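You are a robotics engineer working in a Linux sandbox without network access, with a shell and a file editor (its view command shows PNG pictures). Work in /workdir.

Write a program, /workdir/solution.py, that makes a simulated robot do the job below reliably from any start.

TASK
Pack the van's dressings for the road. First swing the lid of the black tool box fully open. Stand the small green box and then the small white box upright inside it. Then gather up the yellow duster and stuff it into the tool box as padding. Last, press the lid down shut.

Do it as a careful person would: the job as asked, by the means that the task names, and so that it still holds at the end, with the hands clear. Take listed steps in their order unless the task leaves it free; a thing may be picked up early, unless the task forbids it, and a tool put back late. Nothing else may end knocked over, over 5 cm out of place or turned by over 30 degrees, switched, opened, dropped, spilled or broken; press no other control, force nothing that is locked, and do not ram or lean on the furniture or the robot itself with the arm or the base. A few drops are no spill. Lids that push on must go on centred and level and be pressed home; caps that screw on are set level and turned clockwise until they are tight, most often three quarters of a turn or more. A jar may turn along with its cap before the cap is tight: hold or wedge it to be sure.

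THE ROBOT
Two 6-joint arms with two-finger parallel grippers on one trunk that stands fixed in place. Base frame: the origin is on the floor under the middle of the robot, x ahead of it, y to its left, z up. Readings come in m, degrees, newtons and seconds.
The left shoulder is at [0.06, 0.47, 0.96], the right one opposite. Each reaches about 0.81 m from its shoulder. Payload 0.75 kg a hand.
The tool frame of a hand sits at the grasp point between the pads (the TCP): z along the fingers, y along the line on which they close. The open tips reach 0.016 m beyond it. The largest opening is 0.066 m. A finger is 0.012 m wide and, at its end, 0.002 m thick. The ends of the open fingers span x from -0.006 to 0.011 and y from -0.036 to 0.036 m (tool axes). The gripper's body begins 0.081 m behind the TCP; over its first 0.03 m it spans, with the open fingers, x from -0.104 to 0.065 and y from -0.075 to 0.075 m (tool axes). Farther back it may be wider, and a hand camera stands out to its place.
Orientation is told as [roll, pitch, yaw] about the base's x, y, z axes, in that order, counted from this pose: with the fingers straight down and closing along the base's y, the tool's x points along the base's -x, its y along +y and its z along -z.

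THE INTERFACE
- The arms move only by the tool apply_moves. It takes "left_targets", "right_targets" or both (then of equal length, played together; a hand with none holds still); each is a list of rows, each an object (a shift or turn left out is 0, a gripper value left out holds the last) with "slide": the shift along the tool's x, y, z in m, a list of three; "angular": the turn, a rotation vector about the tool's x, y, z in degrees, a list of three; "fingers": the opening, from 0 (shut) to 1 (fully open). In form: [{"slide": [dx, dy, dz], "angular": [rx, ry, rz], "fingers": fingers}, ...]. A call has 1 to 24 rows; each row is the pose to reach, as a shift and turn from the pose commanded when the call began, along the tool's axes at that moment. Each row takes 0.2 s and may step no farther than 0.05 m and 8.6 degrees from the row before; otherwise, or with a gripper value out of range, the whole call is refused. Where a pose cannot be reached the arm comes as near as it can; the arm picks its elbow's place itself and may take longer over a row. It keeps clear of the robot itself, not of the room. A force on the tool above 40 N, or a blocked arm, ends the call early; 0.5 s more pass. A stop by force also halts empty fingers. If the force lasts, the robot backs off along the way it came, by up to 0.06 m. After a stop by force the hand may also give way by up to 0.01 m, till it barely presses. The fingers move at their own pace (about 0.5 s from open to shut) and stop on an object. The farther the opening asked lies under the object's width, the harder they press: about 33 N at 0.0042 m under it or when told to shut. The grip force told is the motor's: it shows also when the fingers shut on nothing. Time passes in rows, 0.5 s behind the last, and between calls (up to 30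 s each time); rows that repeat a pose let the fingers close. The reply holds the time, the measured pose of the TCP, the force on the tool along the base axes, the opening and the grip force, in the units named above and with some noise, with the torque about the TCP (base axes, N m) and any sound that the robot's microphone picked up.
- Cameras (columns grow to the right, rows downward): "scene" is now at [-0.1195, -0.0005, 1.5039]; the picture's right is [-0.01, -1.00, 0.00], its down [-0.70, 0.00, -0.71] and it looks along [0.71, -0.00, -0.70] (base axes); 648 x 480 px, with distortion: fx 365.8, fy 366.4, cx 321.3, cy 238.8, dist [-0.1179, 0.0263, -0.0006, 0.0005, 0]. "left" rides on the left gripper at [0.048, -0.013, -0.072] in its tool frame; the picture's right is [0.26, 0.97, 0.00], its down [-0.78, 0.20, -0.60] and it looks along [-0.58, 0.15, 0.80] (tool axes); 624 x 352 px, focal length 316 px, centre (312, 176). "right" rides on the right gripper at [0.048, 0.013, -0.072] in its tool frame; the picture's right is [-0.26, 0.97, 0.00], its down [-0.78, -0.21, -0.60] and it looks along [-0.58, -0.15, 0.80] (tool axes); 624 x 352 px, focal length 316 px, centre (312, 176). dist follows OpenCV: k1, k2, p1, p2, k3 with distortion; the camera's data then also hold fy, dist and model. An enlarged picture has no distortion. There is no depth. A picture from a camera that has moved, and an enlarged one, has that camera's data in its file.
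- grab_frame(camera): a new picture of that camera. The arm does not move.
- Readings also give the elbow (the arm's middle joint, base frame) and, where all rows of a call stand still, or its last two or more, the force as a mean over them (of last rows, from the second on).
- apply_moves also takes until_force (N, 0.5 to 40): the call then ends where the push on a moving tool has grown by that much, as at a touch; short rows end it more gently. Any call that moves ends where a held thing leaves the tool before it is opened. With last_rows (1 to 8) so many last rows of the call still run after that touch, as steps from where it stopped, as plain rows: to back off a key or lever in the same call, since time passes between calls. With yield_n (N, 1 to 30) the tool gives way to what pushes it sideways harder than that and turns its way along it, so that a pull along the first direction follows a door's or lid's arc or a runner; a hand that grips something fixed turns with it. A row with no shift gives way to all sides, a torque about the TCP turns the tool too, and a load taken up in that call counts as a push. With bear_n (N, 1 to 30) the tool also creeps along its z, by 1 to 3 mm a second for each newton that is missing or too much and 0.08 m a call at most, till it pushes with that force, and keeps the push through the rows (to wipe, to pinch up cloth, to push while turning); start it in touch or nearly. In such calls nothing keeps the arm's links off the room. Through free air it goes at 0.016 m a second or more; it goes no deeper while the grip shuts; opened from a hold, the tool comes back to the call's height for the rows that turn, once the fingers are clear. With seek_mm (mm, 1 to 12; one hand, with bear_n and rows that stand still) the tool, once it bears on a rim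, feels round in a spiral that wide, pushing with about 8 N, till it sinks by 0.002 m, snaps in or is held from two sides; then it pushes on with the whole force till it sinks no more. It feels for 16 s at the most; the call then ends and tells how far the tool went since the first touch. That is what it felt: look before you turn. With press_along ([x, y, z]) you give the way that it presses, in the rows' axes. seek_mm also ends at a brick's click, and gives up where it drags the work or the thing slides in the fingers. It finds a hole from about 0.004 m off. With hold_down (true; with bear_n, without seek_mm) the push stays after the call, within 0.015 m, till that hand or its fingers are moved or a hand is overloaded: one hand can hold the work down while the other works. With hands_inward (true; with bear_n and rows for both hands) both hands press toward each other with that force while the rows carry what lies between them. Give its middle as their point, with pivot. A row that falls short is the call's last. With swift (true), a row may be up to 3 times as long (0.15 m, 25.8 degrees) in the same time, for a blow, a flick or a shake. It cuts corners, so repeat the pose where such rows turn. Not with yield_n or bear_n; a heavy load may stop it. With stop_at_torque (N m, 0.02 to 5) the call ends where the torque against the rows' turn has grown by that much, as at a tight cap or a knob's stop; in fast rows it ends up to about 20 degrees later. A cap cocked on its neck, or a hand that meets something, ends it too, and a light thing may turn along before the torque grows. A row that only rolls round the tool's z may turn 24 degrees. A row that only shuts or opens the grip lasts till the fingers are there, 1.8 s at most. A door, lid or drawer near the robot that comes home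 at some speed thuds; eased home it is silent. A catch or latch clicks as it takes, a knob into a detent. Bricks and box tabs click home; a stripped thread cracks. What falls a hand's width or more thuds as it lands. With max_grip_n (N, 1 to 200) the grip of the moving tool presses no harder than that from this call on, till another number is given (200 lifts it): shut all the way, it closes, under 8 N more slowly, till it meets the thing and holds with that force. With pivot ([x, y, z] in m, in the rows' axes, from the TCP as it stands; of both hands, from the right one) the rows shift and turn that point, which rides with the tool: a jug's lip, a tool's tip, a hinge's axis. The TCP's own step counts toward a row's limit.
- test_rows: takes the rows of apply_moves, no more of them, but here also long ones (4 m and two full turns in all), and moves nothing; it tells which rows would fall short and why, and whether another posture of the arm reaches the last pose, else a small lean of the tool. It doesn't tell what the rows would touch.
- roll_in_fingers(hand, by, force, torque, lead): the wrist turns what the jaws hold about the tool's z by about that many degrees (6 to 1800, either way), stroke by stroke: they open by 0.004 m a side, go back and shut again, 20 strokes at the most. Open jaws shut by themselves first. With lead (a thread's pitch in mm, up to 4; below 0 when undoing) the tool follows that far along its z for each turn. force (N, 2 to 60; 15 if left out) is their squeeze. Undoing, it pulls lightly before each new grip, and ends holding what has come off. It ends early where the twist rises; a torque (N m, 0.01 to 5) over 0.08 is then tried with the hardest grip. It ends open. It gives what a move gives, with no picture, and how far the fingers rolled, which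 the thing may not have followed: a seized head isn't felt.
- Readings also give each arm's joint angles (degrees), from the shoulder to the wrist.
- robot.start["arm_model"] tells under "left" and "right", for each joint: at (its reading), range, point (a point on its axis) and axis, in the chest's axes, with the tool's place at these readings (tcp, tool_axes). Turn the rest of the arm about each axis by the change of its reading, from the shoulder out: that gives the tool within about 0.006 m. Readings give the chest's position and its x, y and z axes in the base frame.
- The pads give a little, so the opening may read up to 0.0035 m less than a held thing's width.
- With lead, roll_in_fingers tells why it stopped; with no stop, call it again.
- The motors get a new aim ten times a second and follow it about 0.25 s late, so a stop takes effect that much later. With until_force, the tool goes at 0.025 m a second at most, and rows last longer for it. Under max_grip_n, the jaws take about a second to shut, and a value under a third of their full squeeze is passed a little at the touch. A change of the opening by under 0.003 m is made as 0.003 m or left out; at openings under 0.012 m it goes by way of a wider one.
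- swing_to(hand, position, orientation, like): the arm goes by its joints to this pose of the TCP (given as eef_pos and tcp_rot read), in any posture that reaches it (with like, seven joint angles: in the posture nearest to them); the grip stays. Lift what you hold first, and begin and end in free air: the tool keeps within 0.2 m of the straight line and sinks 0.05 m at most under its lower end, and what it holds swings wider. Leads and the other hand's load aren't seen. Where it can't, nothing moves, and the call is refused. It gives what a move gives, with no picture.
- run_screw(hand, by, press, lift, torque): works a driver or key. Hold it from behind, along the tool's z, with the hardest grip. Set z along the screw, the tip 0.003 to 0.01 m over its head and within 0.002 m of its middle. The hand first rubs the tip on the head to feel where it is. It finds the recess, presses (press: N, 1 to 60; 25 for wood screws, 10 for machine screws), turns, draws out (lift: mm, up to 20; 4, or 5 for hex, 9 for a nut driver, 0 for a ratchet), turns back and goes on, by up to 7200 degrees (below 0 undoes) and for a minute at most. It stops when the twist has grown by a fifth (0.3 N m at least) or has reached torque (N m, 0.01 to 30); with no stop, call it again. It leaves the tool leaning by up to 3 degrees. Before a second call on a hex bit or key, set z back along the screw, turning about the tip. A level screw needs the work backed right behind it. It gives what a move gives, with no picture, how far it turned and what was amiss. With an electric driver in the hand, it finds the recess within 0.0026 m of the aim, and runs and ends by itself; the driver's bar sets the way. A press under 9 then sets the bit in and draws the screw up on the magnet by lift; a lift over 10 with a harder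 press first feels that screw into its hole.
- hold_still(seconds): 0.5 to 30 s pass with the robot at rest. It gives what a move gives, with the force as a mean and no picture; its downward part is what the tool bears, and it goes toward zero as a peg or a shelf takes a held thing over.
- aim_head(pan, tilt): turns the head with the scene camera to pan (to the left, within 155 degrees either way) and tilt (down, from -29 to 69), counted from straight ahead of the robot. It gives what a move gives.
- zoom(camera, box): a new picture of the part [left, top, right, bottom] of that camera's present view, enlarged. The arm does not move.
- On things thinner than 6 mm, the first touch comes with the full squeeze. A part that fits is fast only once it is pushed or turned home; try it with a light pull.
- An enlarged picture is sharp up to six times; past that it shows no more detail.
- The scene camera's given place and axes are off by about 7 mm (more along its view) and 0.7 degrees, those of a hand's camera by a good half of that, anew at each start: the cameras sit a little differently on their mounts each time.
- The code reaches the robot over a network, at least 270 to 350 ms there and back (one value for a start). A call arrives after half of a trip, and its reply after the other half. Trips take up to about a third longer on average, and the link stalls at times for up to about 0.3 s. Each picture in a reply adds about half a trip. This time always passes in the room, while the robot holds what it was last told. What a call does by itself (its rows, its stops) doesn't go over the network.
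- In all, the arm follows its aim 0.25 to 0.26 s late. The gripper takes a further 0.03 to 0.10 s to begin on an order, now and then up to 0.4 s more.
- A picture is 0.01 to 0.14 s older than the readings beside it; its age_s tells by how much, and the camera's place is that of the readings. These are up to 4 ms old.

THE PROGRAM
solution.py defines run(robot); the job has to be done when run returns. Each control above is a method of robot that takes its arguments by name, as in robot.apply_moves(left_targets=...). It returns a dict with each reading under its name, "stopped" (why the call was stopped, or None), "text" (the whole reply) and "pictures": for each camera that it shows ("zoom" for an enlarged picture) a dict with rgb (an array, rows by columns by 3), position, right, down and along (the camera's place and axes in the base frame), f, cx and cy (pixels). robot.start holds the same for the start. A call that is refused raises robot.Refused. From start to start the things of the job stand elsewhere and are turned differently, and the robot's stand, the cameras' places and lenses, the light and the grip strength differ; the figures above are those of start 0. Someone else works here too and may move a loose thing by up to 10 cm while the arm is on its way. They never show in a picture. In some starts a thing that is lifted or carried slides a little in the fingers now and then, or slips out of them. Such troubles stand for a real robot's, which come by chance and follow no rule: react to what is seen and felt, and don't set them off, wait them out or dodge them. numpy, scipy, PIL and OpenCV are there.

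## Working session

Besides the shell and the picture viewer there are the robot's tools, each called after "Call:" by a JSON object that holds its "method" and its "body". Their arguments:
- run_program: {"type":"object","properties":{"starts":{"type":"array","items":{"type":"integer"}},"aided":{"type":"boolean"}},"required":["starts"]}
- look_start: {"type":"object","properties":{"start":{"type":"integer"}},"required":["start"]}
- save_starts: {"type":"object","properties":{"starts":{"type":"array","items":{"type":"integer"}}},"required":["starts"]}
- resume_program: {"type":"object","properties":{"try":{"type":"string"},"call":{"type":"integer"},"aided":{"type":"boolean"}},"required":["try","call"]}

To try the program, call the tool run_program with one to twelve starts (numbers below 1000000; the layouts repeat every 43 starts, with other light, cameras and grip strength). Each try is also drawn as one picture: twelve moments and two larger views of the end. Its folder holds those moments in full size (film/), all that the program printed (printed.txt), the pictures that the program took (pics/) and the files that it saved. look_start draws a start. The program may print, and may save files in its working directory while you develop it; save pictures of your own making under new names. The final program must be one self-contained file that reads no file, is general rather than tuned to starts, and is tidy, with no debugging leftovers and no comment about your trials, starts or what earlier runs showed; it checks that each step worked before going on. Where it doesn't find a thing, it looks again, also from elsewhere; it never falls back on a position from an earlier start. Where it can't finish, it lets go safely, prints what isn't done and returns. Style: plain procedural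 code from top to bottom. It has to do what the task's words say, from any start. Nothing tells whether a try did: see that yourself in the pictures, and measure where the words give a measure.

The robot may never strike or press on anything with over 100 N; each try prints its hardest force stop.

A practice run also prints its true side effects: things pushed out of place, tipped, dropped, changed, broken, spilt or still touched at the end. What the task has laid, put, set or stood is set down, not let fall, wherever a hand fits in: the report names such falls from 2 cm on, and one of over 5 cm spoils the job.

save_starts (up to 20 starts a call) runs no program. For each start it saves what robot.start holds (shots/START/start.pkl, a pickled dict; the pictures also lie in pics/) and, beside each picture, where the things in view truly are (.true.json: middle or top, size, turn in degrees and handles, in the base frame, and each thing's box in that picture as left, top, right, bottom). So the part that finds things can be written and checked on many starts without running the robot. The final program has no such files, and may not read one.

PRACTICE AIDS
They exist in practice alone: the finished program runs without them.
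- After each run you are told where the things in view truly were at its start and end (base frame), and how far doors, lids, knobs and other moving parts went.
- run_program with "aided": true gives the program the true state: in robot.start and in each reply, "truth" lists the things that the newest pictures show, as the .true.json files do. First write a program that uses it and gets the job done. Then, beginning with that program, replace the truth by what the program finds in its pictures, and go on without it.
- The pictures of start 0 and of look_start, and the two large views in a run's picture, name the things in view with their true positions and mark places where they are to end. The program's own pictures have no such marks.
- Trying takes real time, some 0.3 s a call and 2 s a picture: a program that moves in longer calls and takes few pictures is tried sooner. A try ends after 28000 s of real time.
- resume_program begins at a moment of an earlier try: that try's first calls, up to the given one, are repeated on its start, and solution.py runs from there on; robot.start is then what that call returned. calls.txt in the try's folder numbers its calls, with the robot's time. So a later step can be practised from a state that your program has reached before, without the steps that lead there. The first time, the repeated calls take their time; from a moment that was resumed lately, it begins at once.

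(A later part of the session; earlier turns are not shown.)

View /tmp/s.jpg

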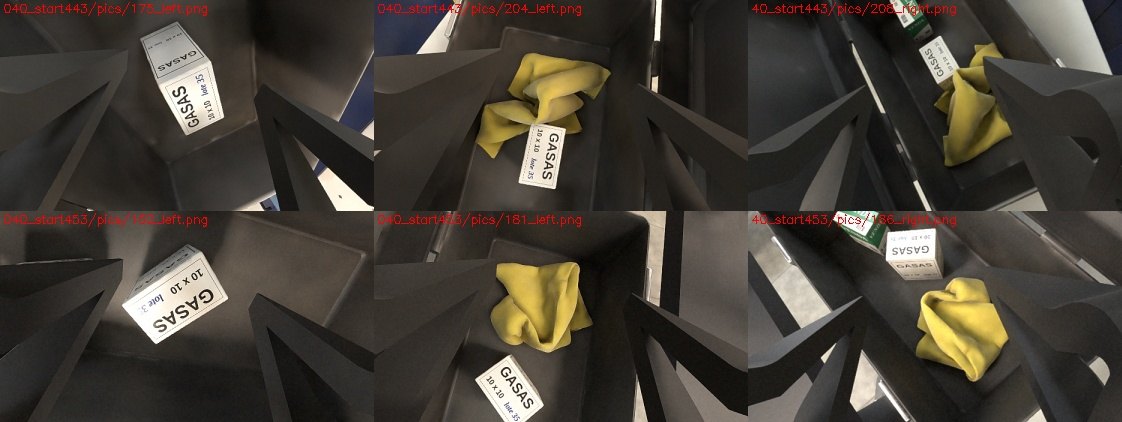

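Call:
{"method": "run_program", "body": {"starts": [454,455,456,457,458,459,460,461,462,463,464,465]}}

```text
start 454: the program ran to its end; ended at 297 s after 125 calls; force stops 0; side effects: none; picture: runs/041_start454/film.png
truly, at the start (base frame, m): tool box lid middle [0.315, 0.089, 1.12], turned to 68.0 degrees (shut 0.0, open 105.0); bandage box middle [0.38, -0.198, 0.912], turned 7.0 degrees; gauze box middle [0.382, -0.296, 0.92], turned -108.0 degrees; van duster middle [0.423, 0.4, 0.881], its own corners [[0.234, 0.496, 0.882], [0.246, 0.294, 0.881], [0.604, 0.31, 0.881], [0.593, 0.512, 0.881]], 100% lying open; tool box middle [0.417, 0.065, 0.941], turned 77.0 degrees; torch middle [0.37, 0.6, 0.902], turned -70.0 degrees; loading list board middle [0.591, 0.45, 1.242], turned -90.0 degrees; gate key middle [0.591, -0.355, 1.25], turned -90.0 degrees; daily check board middle [0.591, 0.65, 1.242], turned -90.0 degrees; kiosk key middle [0.591, -0.28, 1.25], turned -90.0 degrees; cleaning list board middle [0.591, 0.25, 1.242], turned -90.0 degrees; ramp key middle [0.591, -0.205, 1.25], turned -90.0 degrees
truly, at the end (base frame, m): tool box lid middle [0.418, 0.065, 1.047], turned to -0.0 degrees (shut 0.0, open 105.0); bandage box middle [0.387, -0.047, 0.916], turned 33.0 degrees; tool box top [0.417, 0.065, 0.884], turned 77.0 degrees; gauze box middle [0.425, 0.047, 0.924], turned -117.0 degrees; van duster middle [0.418, 0.161, 0.899], its own corners [[0.39, 0.142, 0.885], [0.344, 0.134, 0.903], [0.433, 0.096, 0.885], [0.453, 0.081, 0.889]], 27% lying open; tool box middle [0.417, 0.065, 0.941], turned 77.0 degrees; torch middle [0.37, 0.6, 0.902], turned -70.0 degrees; loading list board middle [0.591,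 0.45, 1.242], turned -90.0 degrees; gate key middle [0.591, -0.355, 1.25], turned -90.0 degrees; daily check board middle [0.591, 0.65, 1.242], turned -90.0 degrees; kiosk key middle [0.591, -0.28, 1.25], turned -90.0 degrees; cleaning list board middle [0.591, 0.25, 1.242], turned -90.0 degrees; ramp key middle [0.591, -0.205, 1.25], turned -90.0 degrees
truly, parts that move: tool box lid turns from 0 (shut) to 105 (open) degrees: 68 at the start, -0 to 105 on the way, -0 at the end

start 455: the program ran to its end; ended at 470 s after 187 calls; force stops 0; side effects: none; picture: runs/041_start455/film.png
truly, at the start (base frame, m): tool box lid middle [0.345, -0.038, 1.12], turned to 67.1 degrees (shut 0.0, open 105.0); bandage box middle [0.275, -0.355, 0.912], turned -162.0 degrees; gauze box middle [0.438, -0.296, 0.92], turned -27.0 degrees; van duster middle [0.423, 0.4, 0.881], its own corners [[0.234, 0.496, 0.882], [0.246, 0.294, 0.881], [0.604, 0.31, 0.881], [0.593, 0.512, 0.881]], 100% lying open; tool box middle [0.4, 0.049, 0.941], turned 148.0 degrees; torch middle [0.37, 0.6, 0.902], turned -70.0 degrees; loading list board middle [0.591, 0.45, 1.242], turned -90.0 degrees; gate key middle [0.591, -0.355, 1.25], turned -90.0 degrees; kiosk key middle [0.591, -0.28, 1.25], turned -90.0 degrees; daily check board middle [0.591, 0.65, 1.242], turned -90.0 degrees; cleaning list board middle [0.591, 0.25, 1.242], turned -90.0 degrees; ramp key middle [0.591, -0.205, 1.25], turned -90.0 degrees
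truly, at the end (base frame, m): tool box lid middle [0.401, 0.051, 1.047], turned to -0.0 degrees (shut 0.0, open 105.0); bandage box middle [0.32, 0.124, 0.916], turned 105.0 degrees; gauze box middle [0.402, 0.053, 0.924], turned 135.0 degrees; van duster middle [0.481, 0.024, 0.907], its own corners [[0.51, -0.03, 0.886], [0.455, 0.112, 0.885], [0.479, 0.019, 0.887], [0.429, 0.033, 0.918]], 19% lying open; tool box middle [0.4, 0.05, 0.941], turned 148.0 degrees; torch middle [0.37, 0.6, 0.902], turned -70.0 degrees; loading list board middle [0.591, 0.45, 1.242], turned -90.0 degrees; gate key middle [0.591, -0.355, 1.25], turned -90.0 degrees; kiosk key middle [0.591, -0.28, 1.25], turned -90.0 degrees; daily check board middle [0.591, 0.65, 1.242], turned -90.0 degrees; cleaning list board middle [0.591, 0.25, 1.242], turned -90.0 degrees; ramp key middle [0.591, -0.205, 1.25], turned -90.0 degrees
truly, parts that move: tool box lid turns from 0 (shut) to 105 (open) degrees: 67.1 at the start, -0 to 105 on the way, -0 at the end

start 456: the program ran to its end; ended at 319 s after 129 calls; force stops 0; side effects: none; picture: runs/041_start456/film.png
truly, at the start (base frame, m): tool box lid middle [0.437, 0.126, 1.12], turned to 68.0 degrees (shut 0.0, open 105.0); bandage box middle [0.424, -0.432, 0.912], turned 17.0 degrees; tool box top [0.438, 0.021, 0.884], turned 0.0 degrees; gauze box middle [0.421, -0.323, 0.92], turned 175.0 degrees; van duster middle [0.473, 0.3, 0.881], its own corners [[0.284, 0.396, 0.882], [0.296, 0.194, 0.881], [0.654, 0.21, 0.881], [0.643, 0.412, 0.881]], 100% lying open; tool box middle [0.438, 0.021, 0.941], turned 0.0 degrees; torch middle [0.42, 0.5, 0.902], turned -70.0 degrees; gate key middle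 [0.641, -0.455, 1.25], turned -90.0 degrees; kiosk key middle [0.641, -0.38, 1.25], turned -90.0 degrees; daily check board middle [0.641, 0.55, 1.242], turned -90.0 degrees; loading list board middle [0.641, 0.35, 1.242], turned -90.0 degrees; ramp key middle [0.641, -0.305, 1.25], turned -90.0 degrees
truly, at the end (base frame, m): tool box lid middle [0.438, 0.019, 1.047], turned to -0.0 degrees (shut 0.0, open 105.0); bandage box middle [0.33, 0.052, 0.916], turned 103.0 degrees; gauze box middle [0.437, 0.04, 0.924], turned -137.0 degrees; van duster middle [0.386, 0.033, 0.928], its own corners [[0.296, 0.056, 0.905], [0.388, 0.001, 0.885], [0.467, -0.008, 0.91], [0.397, 0.057, 0.885]], 20% lying open; tool box middle [0.438, 0.02, 0.941], turned 0.0 degrees; torch middle [0.42, 0.5, 0.902], turned -70.0 degrees; gate key middle [0.641, -0.455, 1.25], turned -90.0 degrees; kiosk key middle [0.641, -0.38, 1.25], turned -90.0 degrees; daily check board middle [0.641, 0.55, 1.242], turned -90.0 degrees; loading list board middle [0.641, 0.35, 1.242], turned -90.0 degrees; ramp key middle [0.641, -0.305, 1.25], turned -90.0 degrees
truly, parts that move: tool box lid turns from 0 (shut) to 105 (open) degrees: 68 at the start, -0 to 105 on the way, -0 at the end

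start 457: the program ran to its end; ended at 305 s after 122 calls; force stops 0; side effects: none; picture: runs/041_start457/film.png
truly, at the start (base frame, m): tool box lid middle [0.391, 0.09, 1.12], turned to 68.0 degrees (shut 0.0, open 105.0); bandage box middle [0.503, -0.315, 0.912], turned -170.0 degrees; gauze box middle [0.374, -0.381, 0.92], turned -42.0 degrees; van duster middle [0.523, 0.4, 0.881], its own corners [[0.334, 0.496, 0.882], [0.346, 0.294, 0.881], [0.704, 0.31, 0.881], [0.693, 0.512, 0.881]], 100% lying open; tool box middle [0.493, 0.063, 0.941], turned 75.0 degrees; torch middle [0.47, 0.6, 0.902], turned -70.0 degrees; loading list board middle [0.691, 0.45, 1.242], turned -90.0 degrees; gate key middle [0.691, -0.355, 1.25], turned -90.0 degrees; kiosk key middle [0.691, -0.28, 1.25], turned -90.0 degrees; daily check board middle [0.691, 0.65, 1.242], turned -90.0 degrees
truly, at the end (base frame, m): tool box lid middle [0.495, 0.063, 1.047], turned to -0.0 degrees (shut 0.0, open 105.0); bandage box middle [0.483, -0.028, 0.916], turned -136.0 degrees; gauze box middle [0.494, 0.062, 0.924], turned 77.0 degrees; van duster middle [0.504, 0.17, 0.906], its own corners [[0.446, 0.203, 0.885], [0.517, 0.128, 0.891], [0.545, 0.187, 0.885], [0.499, 0.146, 0.885]], 25% lying open; tool box middle [0.494, 0.063, 0.941], turned 75.0 degrees; torch middle [0.47, 0.6, 0.902], turned -70.0 degrees; loading list board middle [0.691, 0.45, 1.242], turned -90.0 degrees; gate key middle [0.691, -0.355, 1.25], turned -90.0 degrees; kiosk key middle [0.691, -0.28, 1.25], turned -90.0 degrees; daily check board middle [0.691, 0.65, 1.242], turned -90.0 degrees
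truly, parts that move: tool box lid turns from 0 (shut) to 105 (open) degrees: 68 at the start, -0 to 105 on the way, -0 at the end

start 458: the program ran to its end; ended at 391 s after 161 calls; force stops 0; side effects: none; picture: runs/041_start458/film.png
truly, at the start (base frame, m): tool box lid middle [0.455, 0.11, 1.12], turned to 68.0 degrees (shut 0.0, open 105.0); bandage box middle [0.402, -0.142, 0.912], turned -166.0 degrees; tool box top [0.35, 0.11, 0.884], turned -90.0 degrees; gauze box middle [0.367, -0.267, 0.92], turned -97.0 degrees; van duster middle [0.423, 0.45, 0.881], its own corners [[0.234, 0.546, 0.882], [0.246, 0.344, 0.881], [0.604, 0.36, 0.881], [0.593, 0.562, 0.881]], 100% lying open; tool box middle [0.35, 0.11, 0.941], turned -90.0 degrees; loading list board middle [0.591, 0.5, 1.242], turned -90.0 degrees; torch middle [0.37, 0.65, 0.902], turned -70.0 degrees; gate key middle [0.591, -0.305, 1.25], turned -90.0 degrees; cleaning list board middle [0.591, 0.3, 1.242], turned -90.0 degrees; daily check board middle [0.591, 0.7, 1.242], turned -90.0 degrees; kiosk key middle [0.591, -0.23, 1.25], turned -90.0 degrees; ramp key middle [0.591, -0.155, 1.25], turned -90.0 degrees
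truly, at the end (base frame, m): tool box lid middle [0.347, 0.111, 1.047], turned to -0.0 degrees (shut 0.0, open 105.0); bandage box middle [0.351, 0.003, 0.916], turned -89.0 degrees; gauze box middle [0.348, 0.111, 0.924], turned 90.0 degrees; van duster middle [0.321, 0.183, 0.899], its own corners [[0.374, 0.201, 0.885], [0.277, 0.254, 0.885], [0.303, 0.209, 0.886], [0.359, 0.145, 0.885]], 17% lying open; tool box middle [0.348, 0.111, 0.941], turned -90.0 degrees; loading list board middle [0.591, 0.5, 1.242], turned -90.0 degrees; torch middle [0.37, 0.65, 0.902], turned -70.0 degrees; gate key middle [0.591, -0.305, 1.25], turned -90.0 degrees; cleaning list board middle [0.591, 0.3, 1.242], turned -90.0 degrees; daily check board middle [0.591, 0.7, 1.242], turned -90.0 degrees; kiosk key middle [0.591, -0.23, 1.25], turned -90.0 degrees; ramp key middle [0.591, -0.155, 1.25], turned -90.0 degrees
truly, parts that move: tool box lid turns from 0 (shut) to 105 (open) degrees: 68 at the start, -0 to 105 on the way, -0 at the end

start 459: the program ran to its end; ended at 363 s after 158 calls; force stops 0; side effects: none; picture: runs/041_start459/film.png
truly, at the start (base frame, m): tool box lid middle [0.555, 0.06, 1.12], turned to 68.0 degrees (shut 0.0, open 105.0); bandage box middle [0.434, -0.241, 0.912], turned 128.0 degrees; gauze box middle [0.512, -0.335, 0.92], turned 96.0 degrees; van duster middle [0.523, 0.4, 0.881], its own corners [[0.334, 0.496, 0.882], [0.346, 0.294, 0.881], [0.704, 0.31, 0.881], [0.693, 0.512, 0.881]], 100% lying open; tool box middle [0.45, 0.06, 0.941], turned -90.0 degrees; torch middle [0.47, 0.6, 0.902], turned -70.0 degrees; loading list board middle [0.691, 0.45, 1.242], turned -90.0 degrees; gate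 key middle [0.691, -0.355, 1.25], turned -90.0 degrees; kiosk key middle [0.691, -0.28, 1.25], turned -90.0 degrees; daily check board middle [0.691, 0.65, 1.242], turned -90.0 degrees
truly, at the end (base frame, m): tool box lid middle [0.433, 0.06, 1.047], turned to -0.0 degrees (shut 0.0, open 105.0); bandage box middle [0.398, -0.069, 0.916], turned 80.0 degrees; gauze box middle [0.429, 0.043, 0.924], turned -98.0 degrees; van duster middle [0.415, 0.152, 0.901], its own corners [[0.474, 0.178, 0.887], [0.455, 0.241, 0.888], [0.427, 0.132, 0.885], [0.43, 0.102, 0.885]], 20% lying open; tool box middle [0.434, 0.06, 0.941], turned -98.0 degrees; torch middle [0.47, 0.6, 0.902], turned -70.0 degrees; loading list board middle [0.691, 0.45, 1.242], turned -90.0 degrees; gate key middle [0.691, -0.355, 1.25], turned -90.0 degrees; kiosk key middle [0.691, -0.28, 1.25], turned -90.0 degrees; daily check board middle [0.691, 0.65, 1.242], turned -90.0 degrees
truly, parts that move: tool box lid turns from 0 (shut) to 105 (open) degrees: 68 at the start, -0 to 105 on the way, -0 at the end

start 460: the program ran to its end; ended at 385 s after 152 calls; force stops 0; side effects: none; picture: runs/041_start460/film.png
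truly, at the start (base frame, m): tool box lid middle [0.49, 0.025, 1.12], turned to 68.0 degrees (shut 0.0, open 105.0); bandage box middle [0.247, -0.248, 0.912], turned -14.0 degrees; tool box top [0.385, 0.033, 0.884], turned -94.0 degrees; gauze box middle [0.317, -0.344, 0.92], turned -27.0 degrees; van duster middle [0.373, 0.4, 0.881], its own corners [[0.184, 0.496, 0.882], [0.196, 0.294, 0.881], [0.554, 0.31, 0.881], [0.543, 0.512, 0.881]], 100% lying open; tool box middle [0.385, 0.033, 0.941], turned -94.0 degrees; loading list board middle [0.541, 0.45, 1.242], turned -90.0 degrees; gate key middle [0.541, -0.355, 1.25], turned -90.0 degrees; torch middle [0.32, 0.6, 0.902], turned -70.0 degrees; kiosk key middle [0.541, -0.28, 1.25], turned -90.0 degrees; daily check board middle [0.541, 0.65, 1.242], turned -90.0 degrees; cleaning list board middle [0.541, 0.25, 1.242], turned -90.0 degrees; ramp key middle [0.541, -0.205, 1.25], turned -90.0 degrees
truly, at the end (base frame, m): tool box lid middle [0.387, 0.037, 1.047], turned to -0.0 degrees (shut 0.0, open 105.0); bandage box middle [0.393, -0.089, 0.916], turned 118.0 degrees; gauze box middle [0.368, 0.022, 0.924], turned 102.0 degrees; van duster middle [0.381, 0.112, 0.906], its own corners [[0.365, 0.169, 0.885], [0.397, 0.137, 0.885], [0.335, 0.104, 0.888], [0.461, 0.114, 0.885]], 24% lying open; tool box middle [0.388, 0.037, 0.941], turned -92.0 degrees; loading list board middle [0.541, 0.45, 1.242], turned -90.0 degrees; gate key middle [0.541, -0.355, 1.25], turned -90.0 degrees; torch middle [0.32, 0.6, 0.902], turned -70.0 degrees; daily check board middle [0.541, 0.65, 1.242], turned -90.0 degrees; kiosk key middle [0.541, -0.28, 1.25], turned -90.0 degrees; cleaning list board middle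 [0.565, 0.25, 1.242], turned -90.0 degrees; ramp key middle [0.541, -0.205, 1.25], turned -90.0 degrees
truly, parts that move: tool box lid turns from 0 (shut) to 105 (open) degrees: 68 at the start, -0 to 104.7 on the way, -0 at the end

start 461: the program ran to its end; ended at 496 s after 189 calls; force stops 0; side effects: none; picture: runs/041_start461/film.png
truly, at the start (base frame, m): tool box lid middle [0.313, -0.092, 1.12], turned to 68.0 degrees (shut 0.0, open 105.0); bandage box middle [0.382, -0.386, 0.912], turned -172.0 degrees; gauze box middle [0.379, -0.454, 0.92], turned -15.0 degrees; van duster middle [0.423, 0.35, 0.881], its own corners [[0.234, 0.446, 0.882], [0.246, 0.244, 0.881], [0.604, 0.26, 0.881], [0.593, 0.462, 0.881]], 100% lying open; tool box middle [0.397, -0.028, 0.941], turned 127.0 degrees; torch middle [0.37, 0.55, 0.902], turned -70.0 degrees; gate key middle [0.591, -0.405, 1.25], turned -90.0 degrees; loading list board middle [0.591, 0.4, 1.242], turned -90.0 degrees; kiosk key middle [0.591, -0.33, 1.25], turned -90.0 degrees; daily check board middle [0.591, 0.6, 1.242], turned -90.0 degrees; ramp key middle [0.591, -0.255, 1.25], turned -90.0 degrees; cleaning list board middle [0.591, 0.2, 1.242], turned -90.0 degrees
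truly, at the end (base frame, m): tool box lid middle [0.398, -0.027, 1.047], turned to -0.0 degrees (shut 0.0, open 105.0); bandage box middle [0.334, 0.028, 0.916], turned -89.0 degrees; gauze box middle [0.405, -0.019, 0.924], turned 160.0 degrees; van duster middle [0.447, -0.071, 0.916], its own corners [[0.435, -0.033, 0.967], [0.349, -0.056, 0.885], [0.446, -0.133, 0.888], [0.45, -0.033, 0.888]], 22% lying open; tool box middle [0.398, -0.027, 0.941], turned 127.0 degrees; torch middle [0.37, 0.55, 0.902], turned -70.0 degrees; gate key middle [0.591, -0.405, 1.25], turned -90.0 degrees; loading list board middle [0.591, 0.4, 1.242], turned -90.0 degrees; kiosk key middle [0.591, -0.33, 1.25], turned -90.0 degrees; daily check board middle [0.591, 0.6, 1.242], turned -90.0 degrees; ramp key middle [0.591, -0.255, 1.25], turned -90.0 degrees; cleaning list board middle [0.591, 0.2, 1.242], turned -90.0 degrees
truly, parts that move: tool box lid turns from 0 (shut) to 105 (open) degrees: 68 at the start, -0 to 105 on the way, -0 at the end

start 462: the program ran to its end; ended at 402 s after 166 calls; force stops 0; side effects: none; picture: runs/041_start462/film.png
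truly, at the start (base frame, m): tool box lid middle [0.526, 0.038, 1.12], turned to 68.0 degrees (shut 0.0, open 105.0); bandage box middle [0.466, -0.235, 0.912], turned -22.0 degrees; gauze box middle [0.332, -0.346, 0.92], turned 123.0 degrees; van duster middle [0.473, 0.4, 0.881], its own corners [[0.284, 0.496, 0.882], [0.296, 0.294, 0.881], [0.654, 0.31, 0.881], [0.643, 0.512, 0.881]], 100% lying open; tool box middle [0.421, 0.046, 0.941], turned -95.0 degrees; torch middle [0.42, 0.6, 0.902], turned -70.0 degrees; loading list board middle [0.641, 0.45, 1.242], turned -90.0 degrees; gate key middle [0.641, -0.355, 1.25], turned -90.0 degrees; kiosk key middle [0.641, -0.28, 1.25], turned -90.0 degrees; daily check board middle [0.641, 0.65, 1.242], turned -90.0 degrees; cleaning list board middle [0.641, 0.25, 1.242], turned -90.0 degrees; ramp key middle [0.641, -0.205, 1.25], turned -90.0 degrees
truly, at the end (base frame, m): tool box lid middle [0.417, 0.042, 1.047], turned to -0.0 degrees (shut 0.0, open 105.0); bandage box middle [0.422, 0.174, 0.916], turned 103.0 degrees; tool box top [0.418, 0.042, 0.884], turned -97.0 degrees; gauze box middle [0.412, -0.009, 0.924], turned -95.0 degrees; van duster middle [0.422, 0.101, 0.908], its own corners [[0.423, 0.139, 0.885], [0.396, 0.192, 0.891], [0.402, 0.064, 0.887], [0.443, 0.12, 0.885]], 22% lying open; tool box middle [0.418, 0.042, 0.941], turned -97.0 degrees; torch middle [0.42, 0.6, 0.902], turned -70.0 degrees; loading list board middle [0.641, 0.45, 1.242], turned -90.0 degrees; gate key middle [0.641, -0.355, 1.25], turned -90.0 degrees; kiosk key middle [0.641, -0.28, 1.25], turned -90.0 degrees; daily check board middle [0.641, 0.65, 1.242], turned -90.0 degrees; cleaning list board middle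 [0.656, 0.25, 1.242], turned -89.0 degrees; ramp key middle [0.641, -0.205, 1.25], turned -90.0 degrees
truly, parts that move: tool box lid turns from 0 (shut) to 105 (open) degrees: 68 at the start, -0 to 105 on the way, -0 at the end

start 463: the program ran to its end; ended at 448 s after 178 calls; force stops 0; side effects: none; picture: runs/041_start463/film.png
truly, at the start (base frame, m): tool box lid middle [0.513, 0.181, 1.12], turned to 68.0 degrees (shut 0.0, open 105.0); bandage box middle [0.5, -0.172, 0.912], turned 11.0 degrees; tool box top [0.496, 0.077, 0.884], turned -9.0 degrees; gauze box middle [0.422, -0.256, 0.92], turned -46.0 degrees; van duster middle [0.523, 0.45, 0.881], its own corners [[0.334, 0.546, 0.882], [0.346, 0.344, 0.881], [0.704, 0.36, 0.881], [0.693, 0.562, 0.881]], 100% lying open; tool box middle [0.496, 0.077, 0.941], turned -9.0 degrees; torch middle [0.47, 0.65, 0.902], turned -70.0 degrees; loading list board middle [0.691, 0.5, 1.242], turned -90.0 degrees; gate key middle [0.691, -0.305, 1.25], turned -90.0 degrees; cleaning list board middle [0.691, 0.3, 1.242], turned -90.0 degrees
truly, at the end (base frame, m): tool box lid middle [0.495, 0.076, 1.047], turned to -0.0 degrees (shut 0.0, open 105.0); bandage box middle [0.418, 0.117, 0.916], turned -150.0 degrees; gauze box middle [0.497, 0.066, 0.924], turned -21.0 degrees; van duster middle [0.584, 0.091, 0.908], its own corners [[0.61, 0.09, 0.892], [0.568, 0.151, 0.9], [0.606, 0.14, 0.885], [0.605, 0.042, 0.885]], 19% lying open; tool box middle [0.495, 0.077, 0.941], turned -9.0 degrees; torch middle [0.47, 0.65, 0.902], turned -70.0 degrees; loading list board middle [0.691, 0.499, 1.242], turned -90.0 degrees; gate key middle [0.691, -0.305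, 1.25], turned -90.0 degrees; cleaning list board middle [0.689, 0.299, 1.242], turned -72.0 degrees
truly, parts that move: tool box lid turns from 0 (shut) to 105 (open) degrees: 68 at the start, -0 to 105 on the way, -0 at the end

start 464: the program ran to its end; ended at 347 s after 154 calls; force stops 0; side effects: none; picture: runs/041_start464/film.png
truly, at the start (base frame, m): tool box lid middle [0.387, 0.05, 1.12], turned to 68.0 degrees (shut 0.0, open 105.0); bandage box middle [0.567, -0.227, 0.912], turned 10.0 degrees; gauze box middle [0.416, -0.35, 0.92], turned -94.0 degrees; van duster middle [0.573, 0.4, 0.881], its own corners [[0.384, 0.496, 0.882], [0.396, 0.294, 0.881], [0.754, 0.31, 0.881], [0.743, 0.512, 0.881]], 100% lying open; tool box middle [0.492, 0.042, 0.941], turned 86.0 degrees; torch middle [0.52, 0.6, 0.902], turned -70.0 degrees
truly, at the end (base frame, m): tool box lid middle [0.494, 0.042, 1.047], turned to -0.0 degrees (shut 0.0, open 105.0); bandage box middle [0.52, -0.009, 0.916], turned 56.0 degrees; gauze box middle [0.502, 0.169, 0.924], turned -100.0 degrees; van duster middle [0.485, 0.091, 0.907], its own corners [[0.501, 0.135, 0.903], [0.549, 0.102, 0.896], [0.478, 0.093, 0.885], [0.465, 0.032, 0.885]], 17% lying open; tool box middle [0.493, 0.042, 0.941], turned 86.0 degrees; torch middle [0.52, 0.6, 0.902], turned -70.0 degrees
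truly, parts that move: tool box lid turns from 0 (shut) to 105 (open) degrees: 68 at the start, -0 to 105 on the way, -0 at the end

start 465: the program ran to its end; ended at 448 s after 188 calls; force stops 0; side effects: none; picture: runs/041_start465/film.png
truly, at the start (base frame, m): tool box lid middle [0.492, -0.079, 1.12], turned to 68.0 degrees (shut 0.0, open 105.0); bandage box middle [0.394, -0.209, 0.912], turned 61.0 degrees; tool box top [0.507, 0.025, 0.884], turned 172.0 degrees; gauze box middle [0.48, -0.24, 0.92], turned 35.0 degrees; van duster middle [0.523, 0.4, 0.881], its own corners [[0.334, 0.496, 0.882], [0.346, 0.294, 0.881], [0.704, 0.31, 0.881], [0.693, 0.512, 0.881]], 100% lying open; tool box middle [0.507, 0.025, 0.941], turned 172.0 degrees; torch middle [0.47, 0.6, 0.902], turned -70.0 degrees; loading list board middle [0.691, 0.45, 1.242], turned -90.0 degrees; gate key middle [0.691, -0.355, 1.25], turned -90.0 degrees; daily check board middle [0.691, 0.65, 1.242], turned -90.0 degrees; kiosk key middle [0.691, -0.28, 1.25], turned -90.0 degrees
truly, at the end (base frame, m): tool box lid middle [0.507, 0.026, 1.047], turned to -0.0 degrees (shut 0.0, open 105.0); bandage box middle [0.356, 0.013, 0.916], turned -99.0 degrees; gauze box middle [0.442, 0.057, 0.924], turned -80.0 degrees; van duster middle [0.523, 0.017, 0.908], its own corners [[0.517, 0.105, 0.888], [0.505, 0.033, 0.885], [0.495, -0.043, 0.887], [0.568, 0.067, 0.886]], 24% lying open; tool box middle [0.507, 0.025, 0.941], turned 172.0 degrees; torch middle [0.47, 0.6, 0.902], turned -70.0 degrees; loading list board middle [0.691, 0.45, 1.242], turned -90.0 degrees; gate key middle [0.691, -0.355, 1.25], turned -90.0 degrees; kiosk key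 middle [0.691, -0.28, 1.25], turned -90.0 degrees; daily check board middle [0.691, 0.65, 1.242], turned -90.0 degrees
truly, parts that move: tool box lid turns from 0 (shut) to 105 (open) degrees: 68 at the start, -0 to 105 on the way, -0 at the end
```

```bash
cd /workdir; for d in runs/039_* runs/040_* runs/041_*; do s=$(cat $d/printed.txt); [ -n "$s" ] && echo "$d: $s"; done; echo checked
```

```text
checked
```

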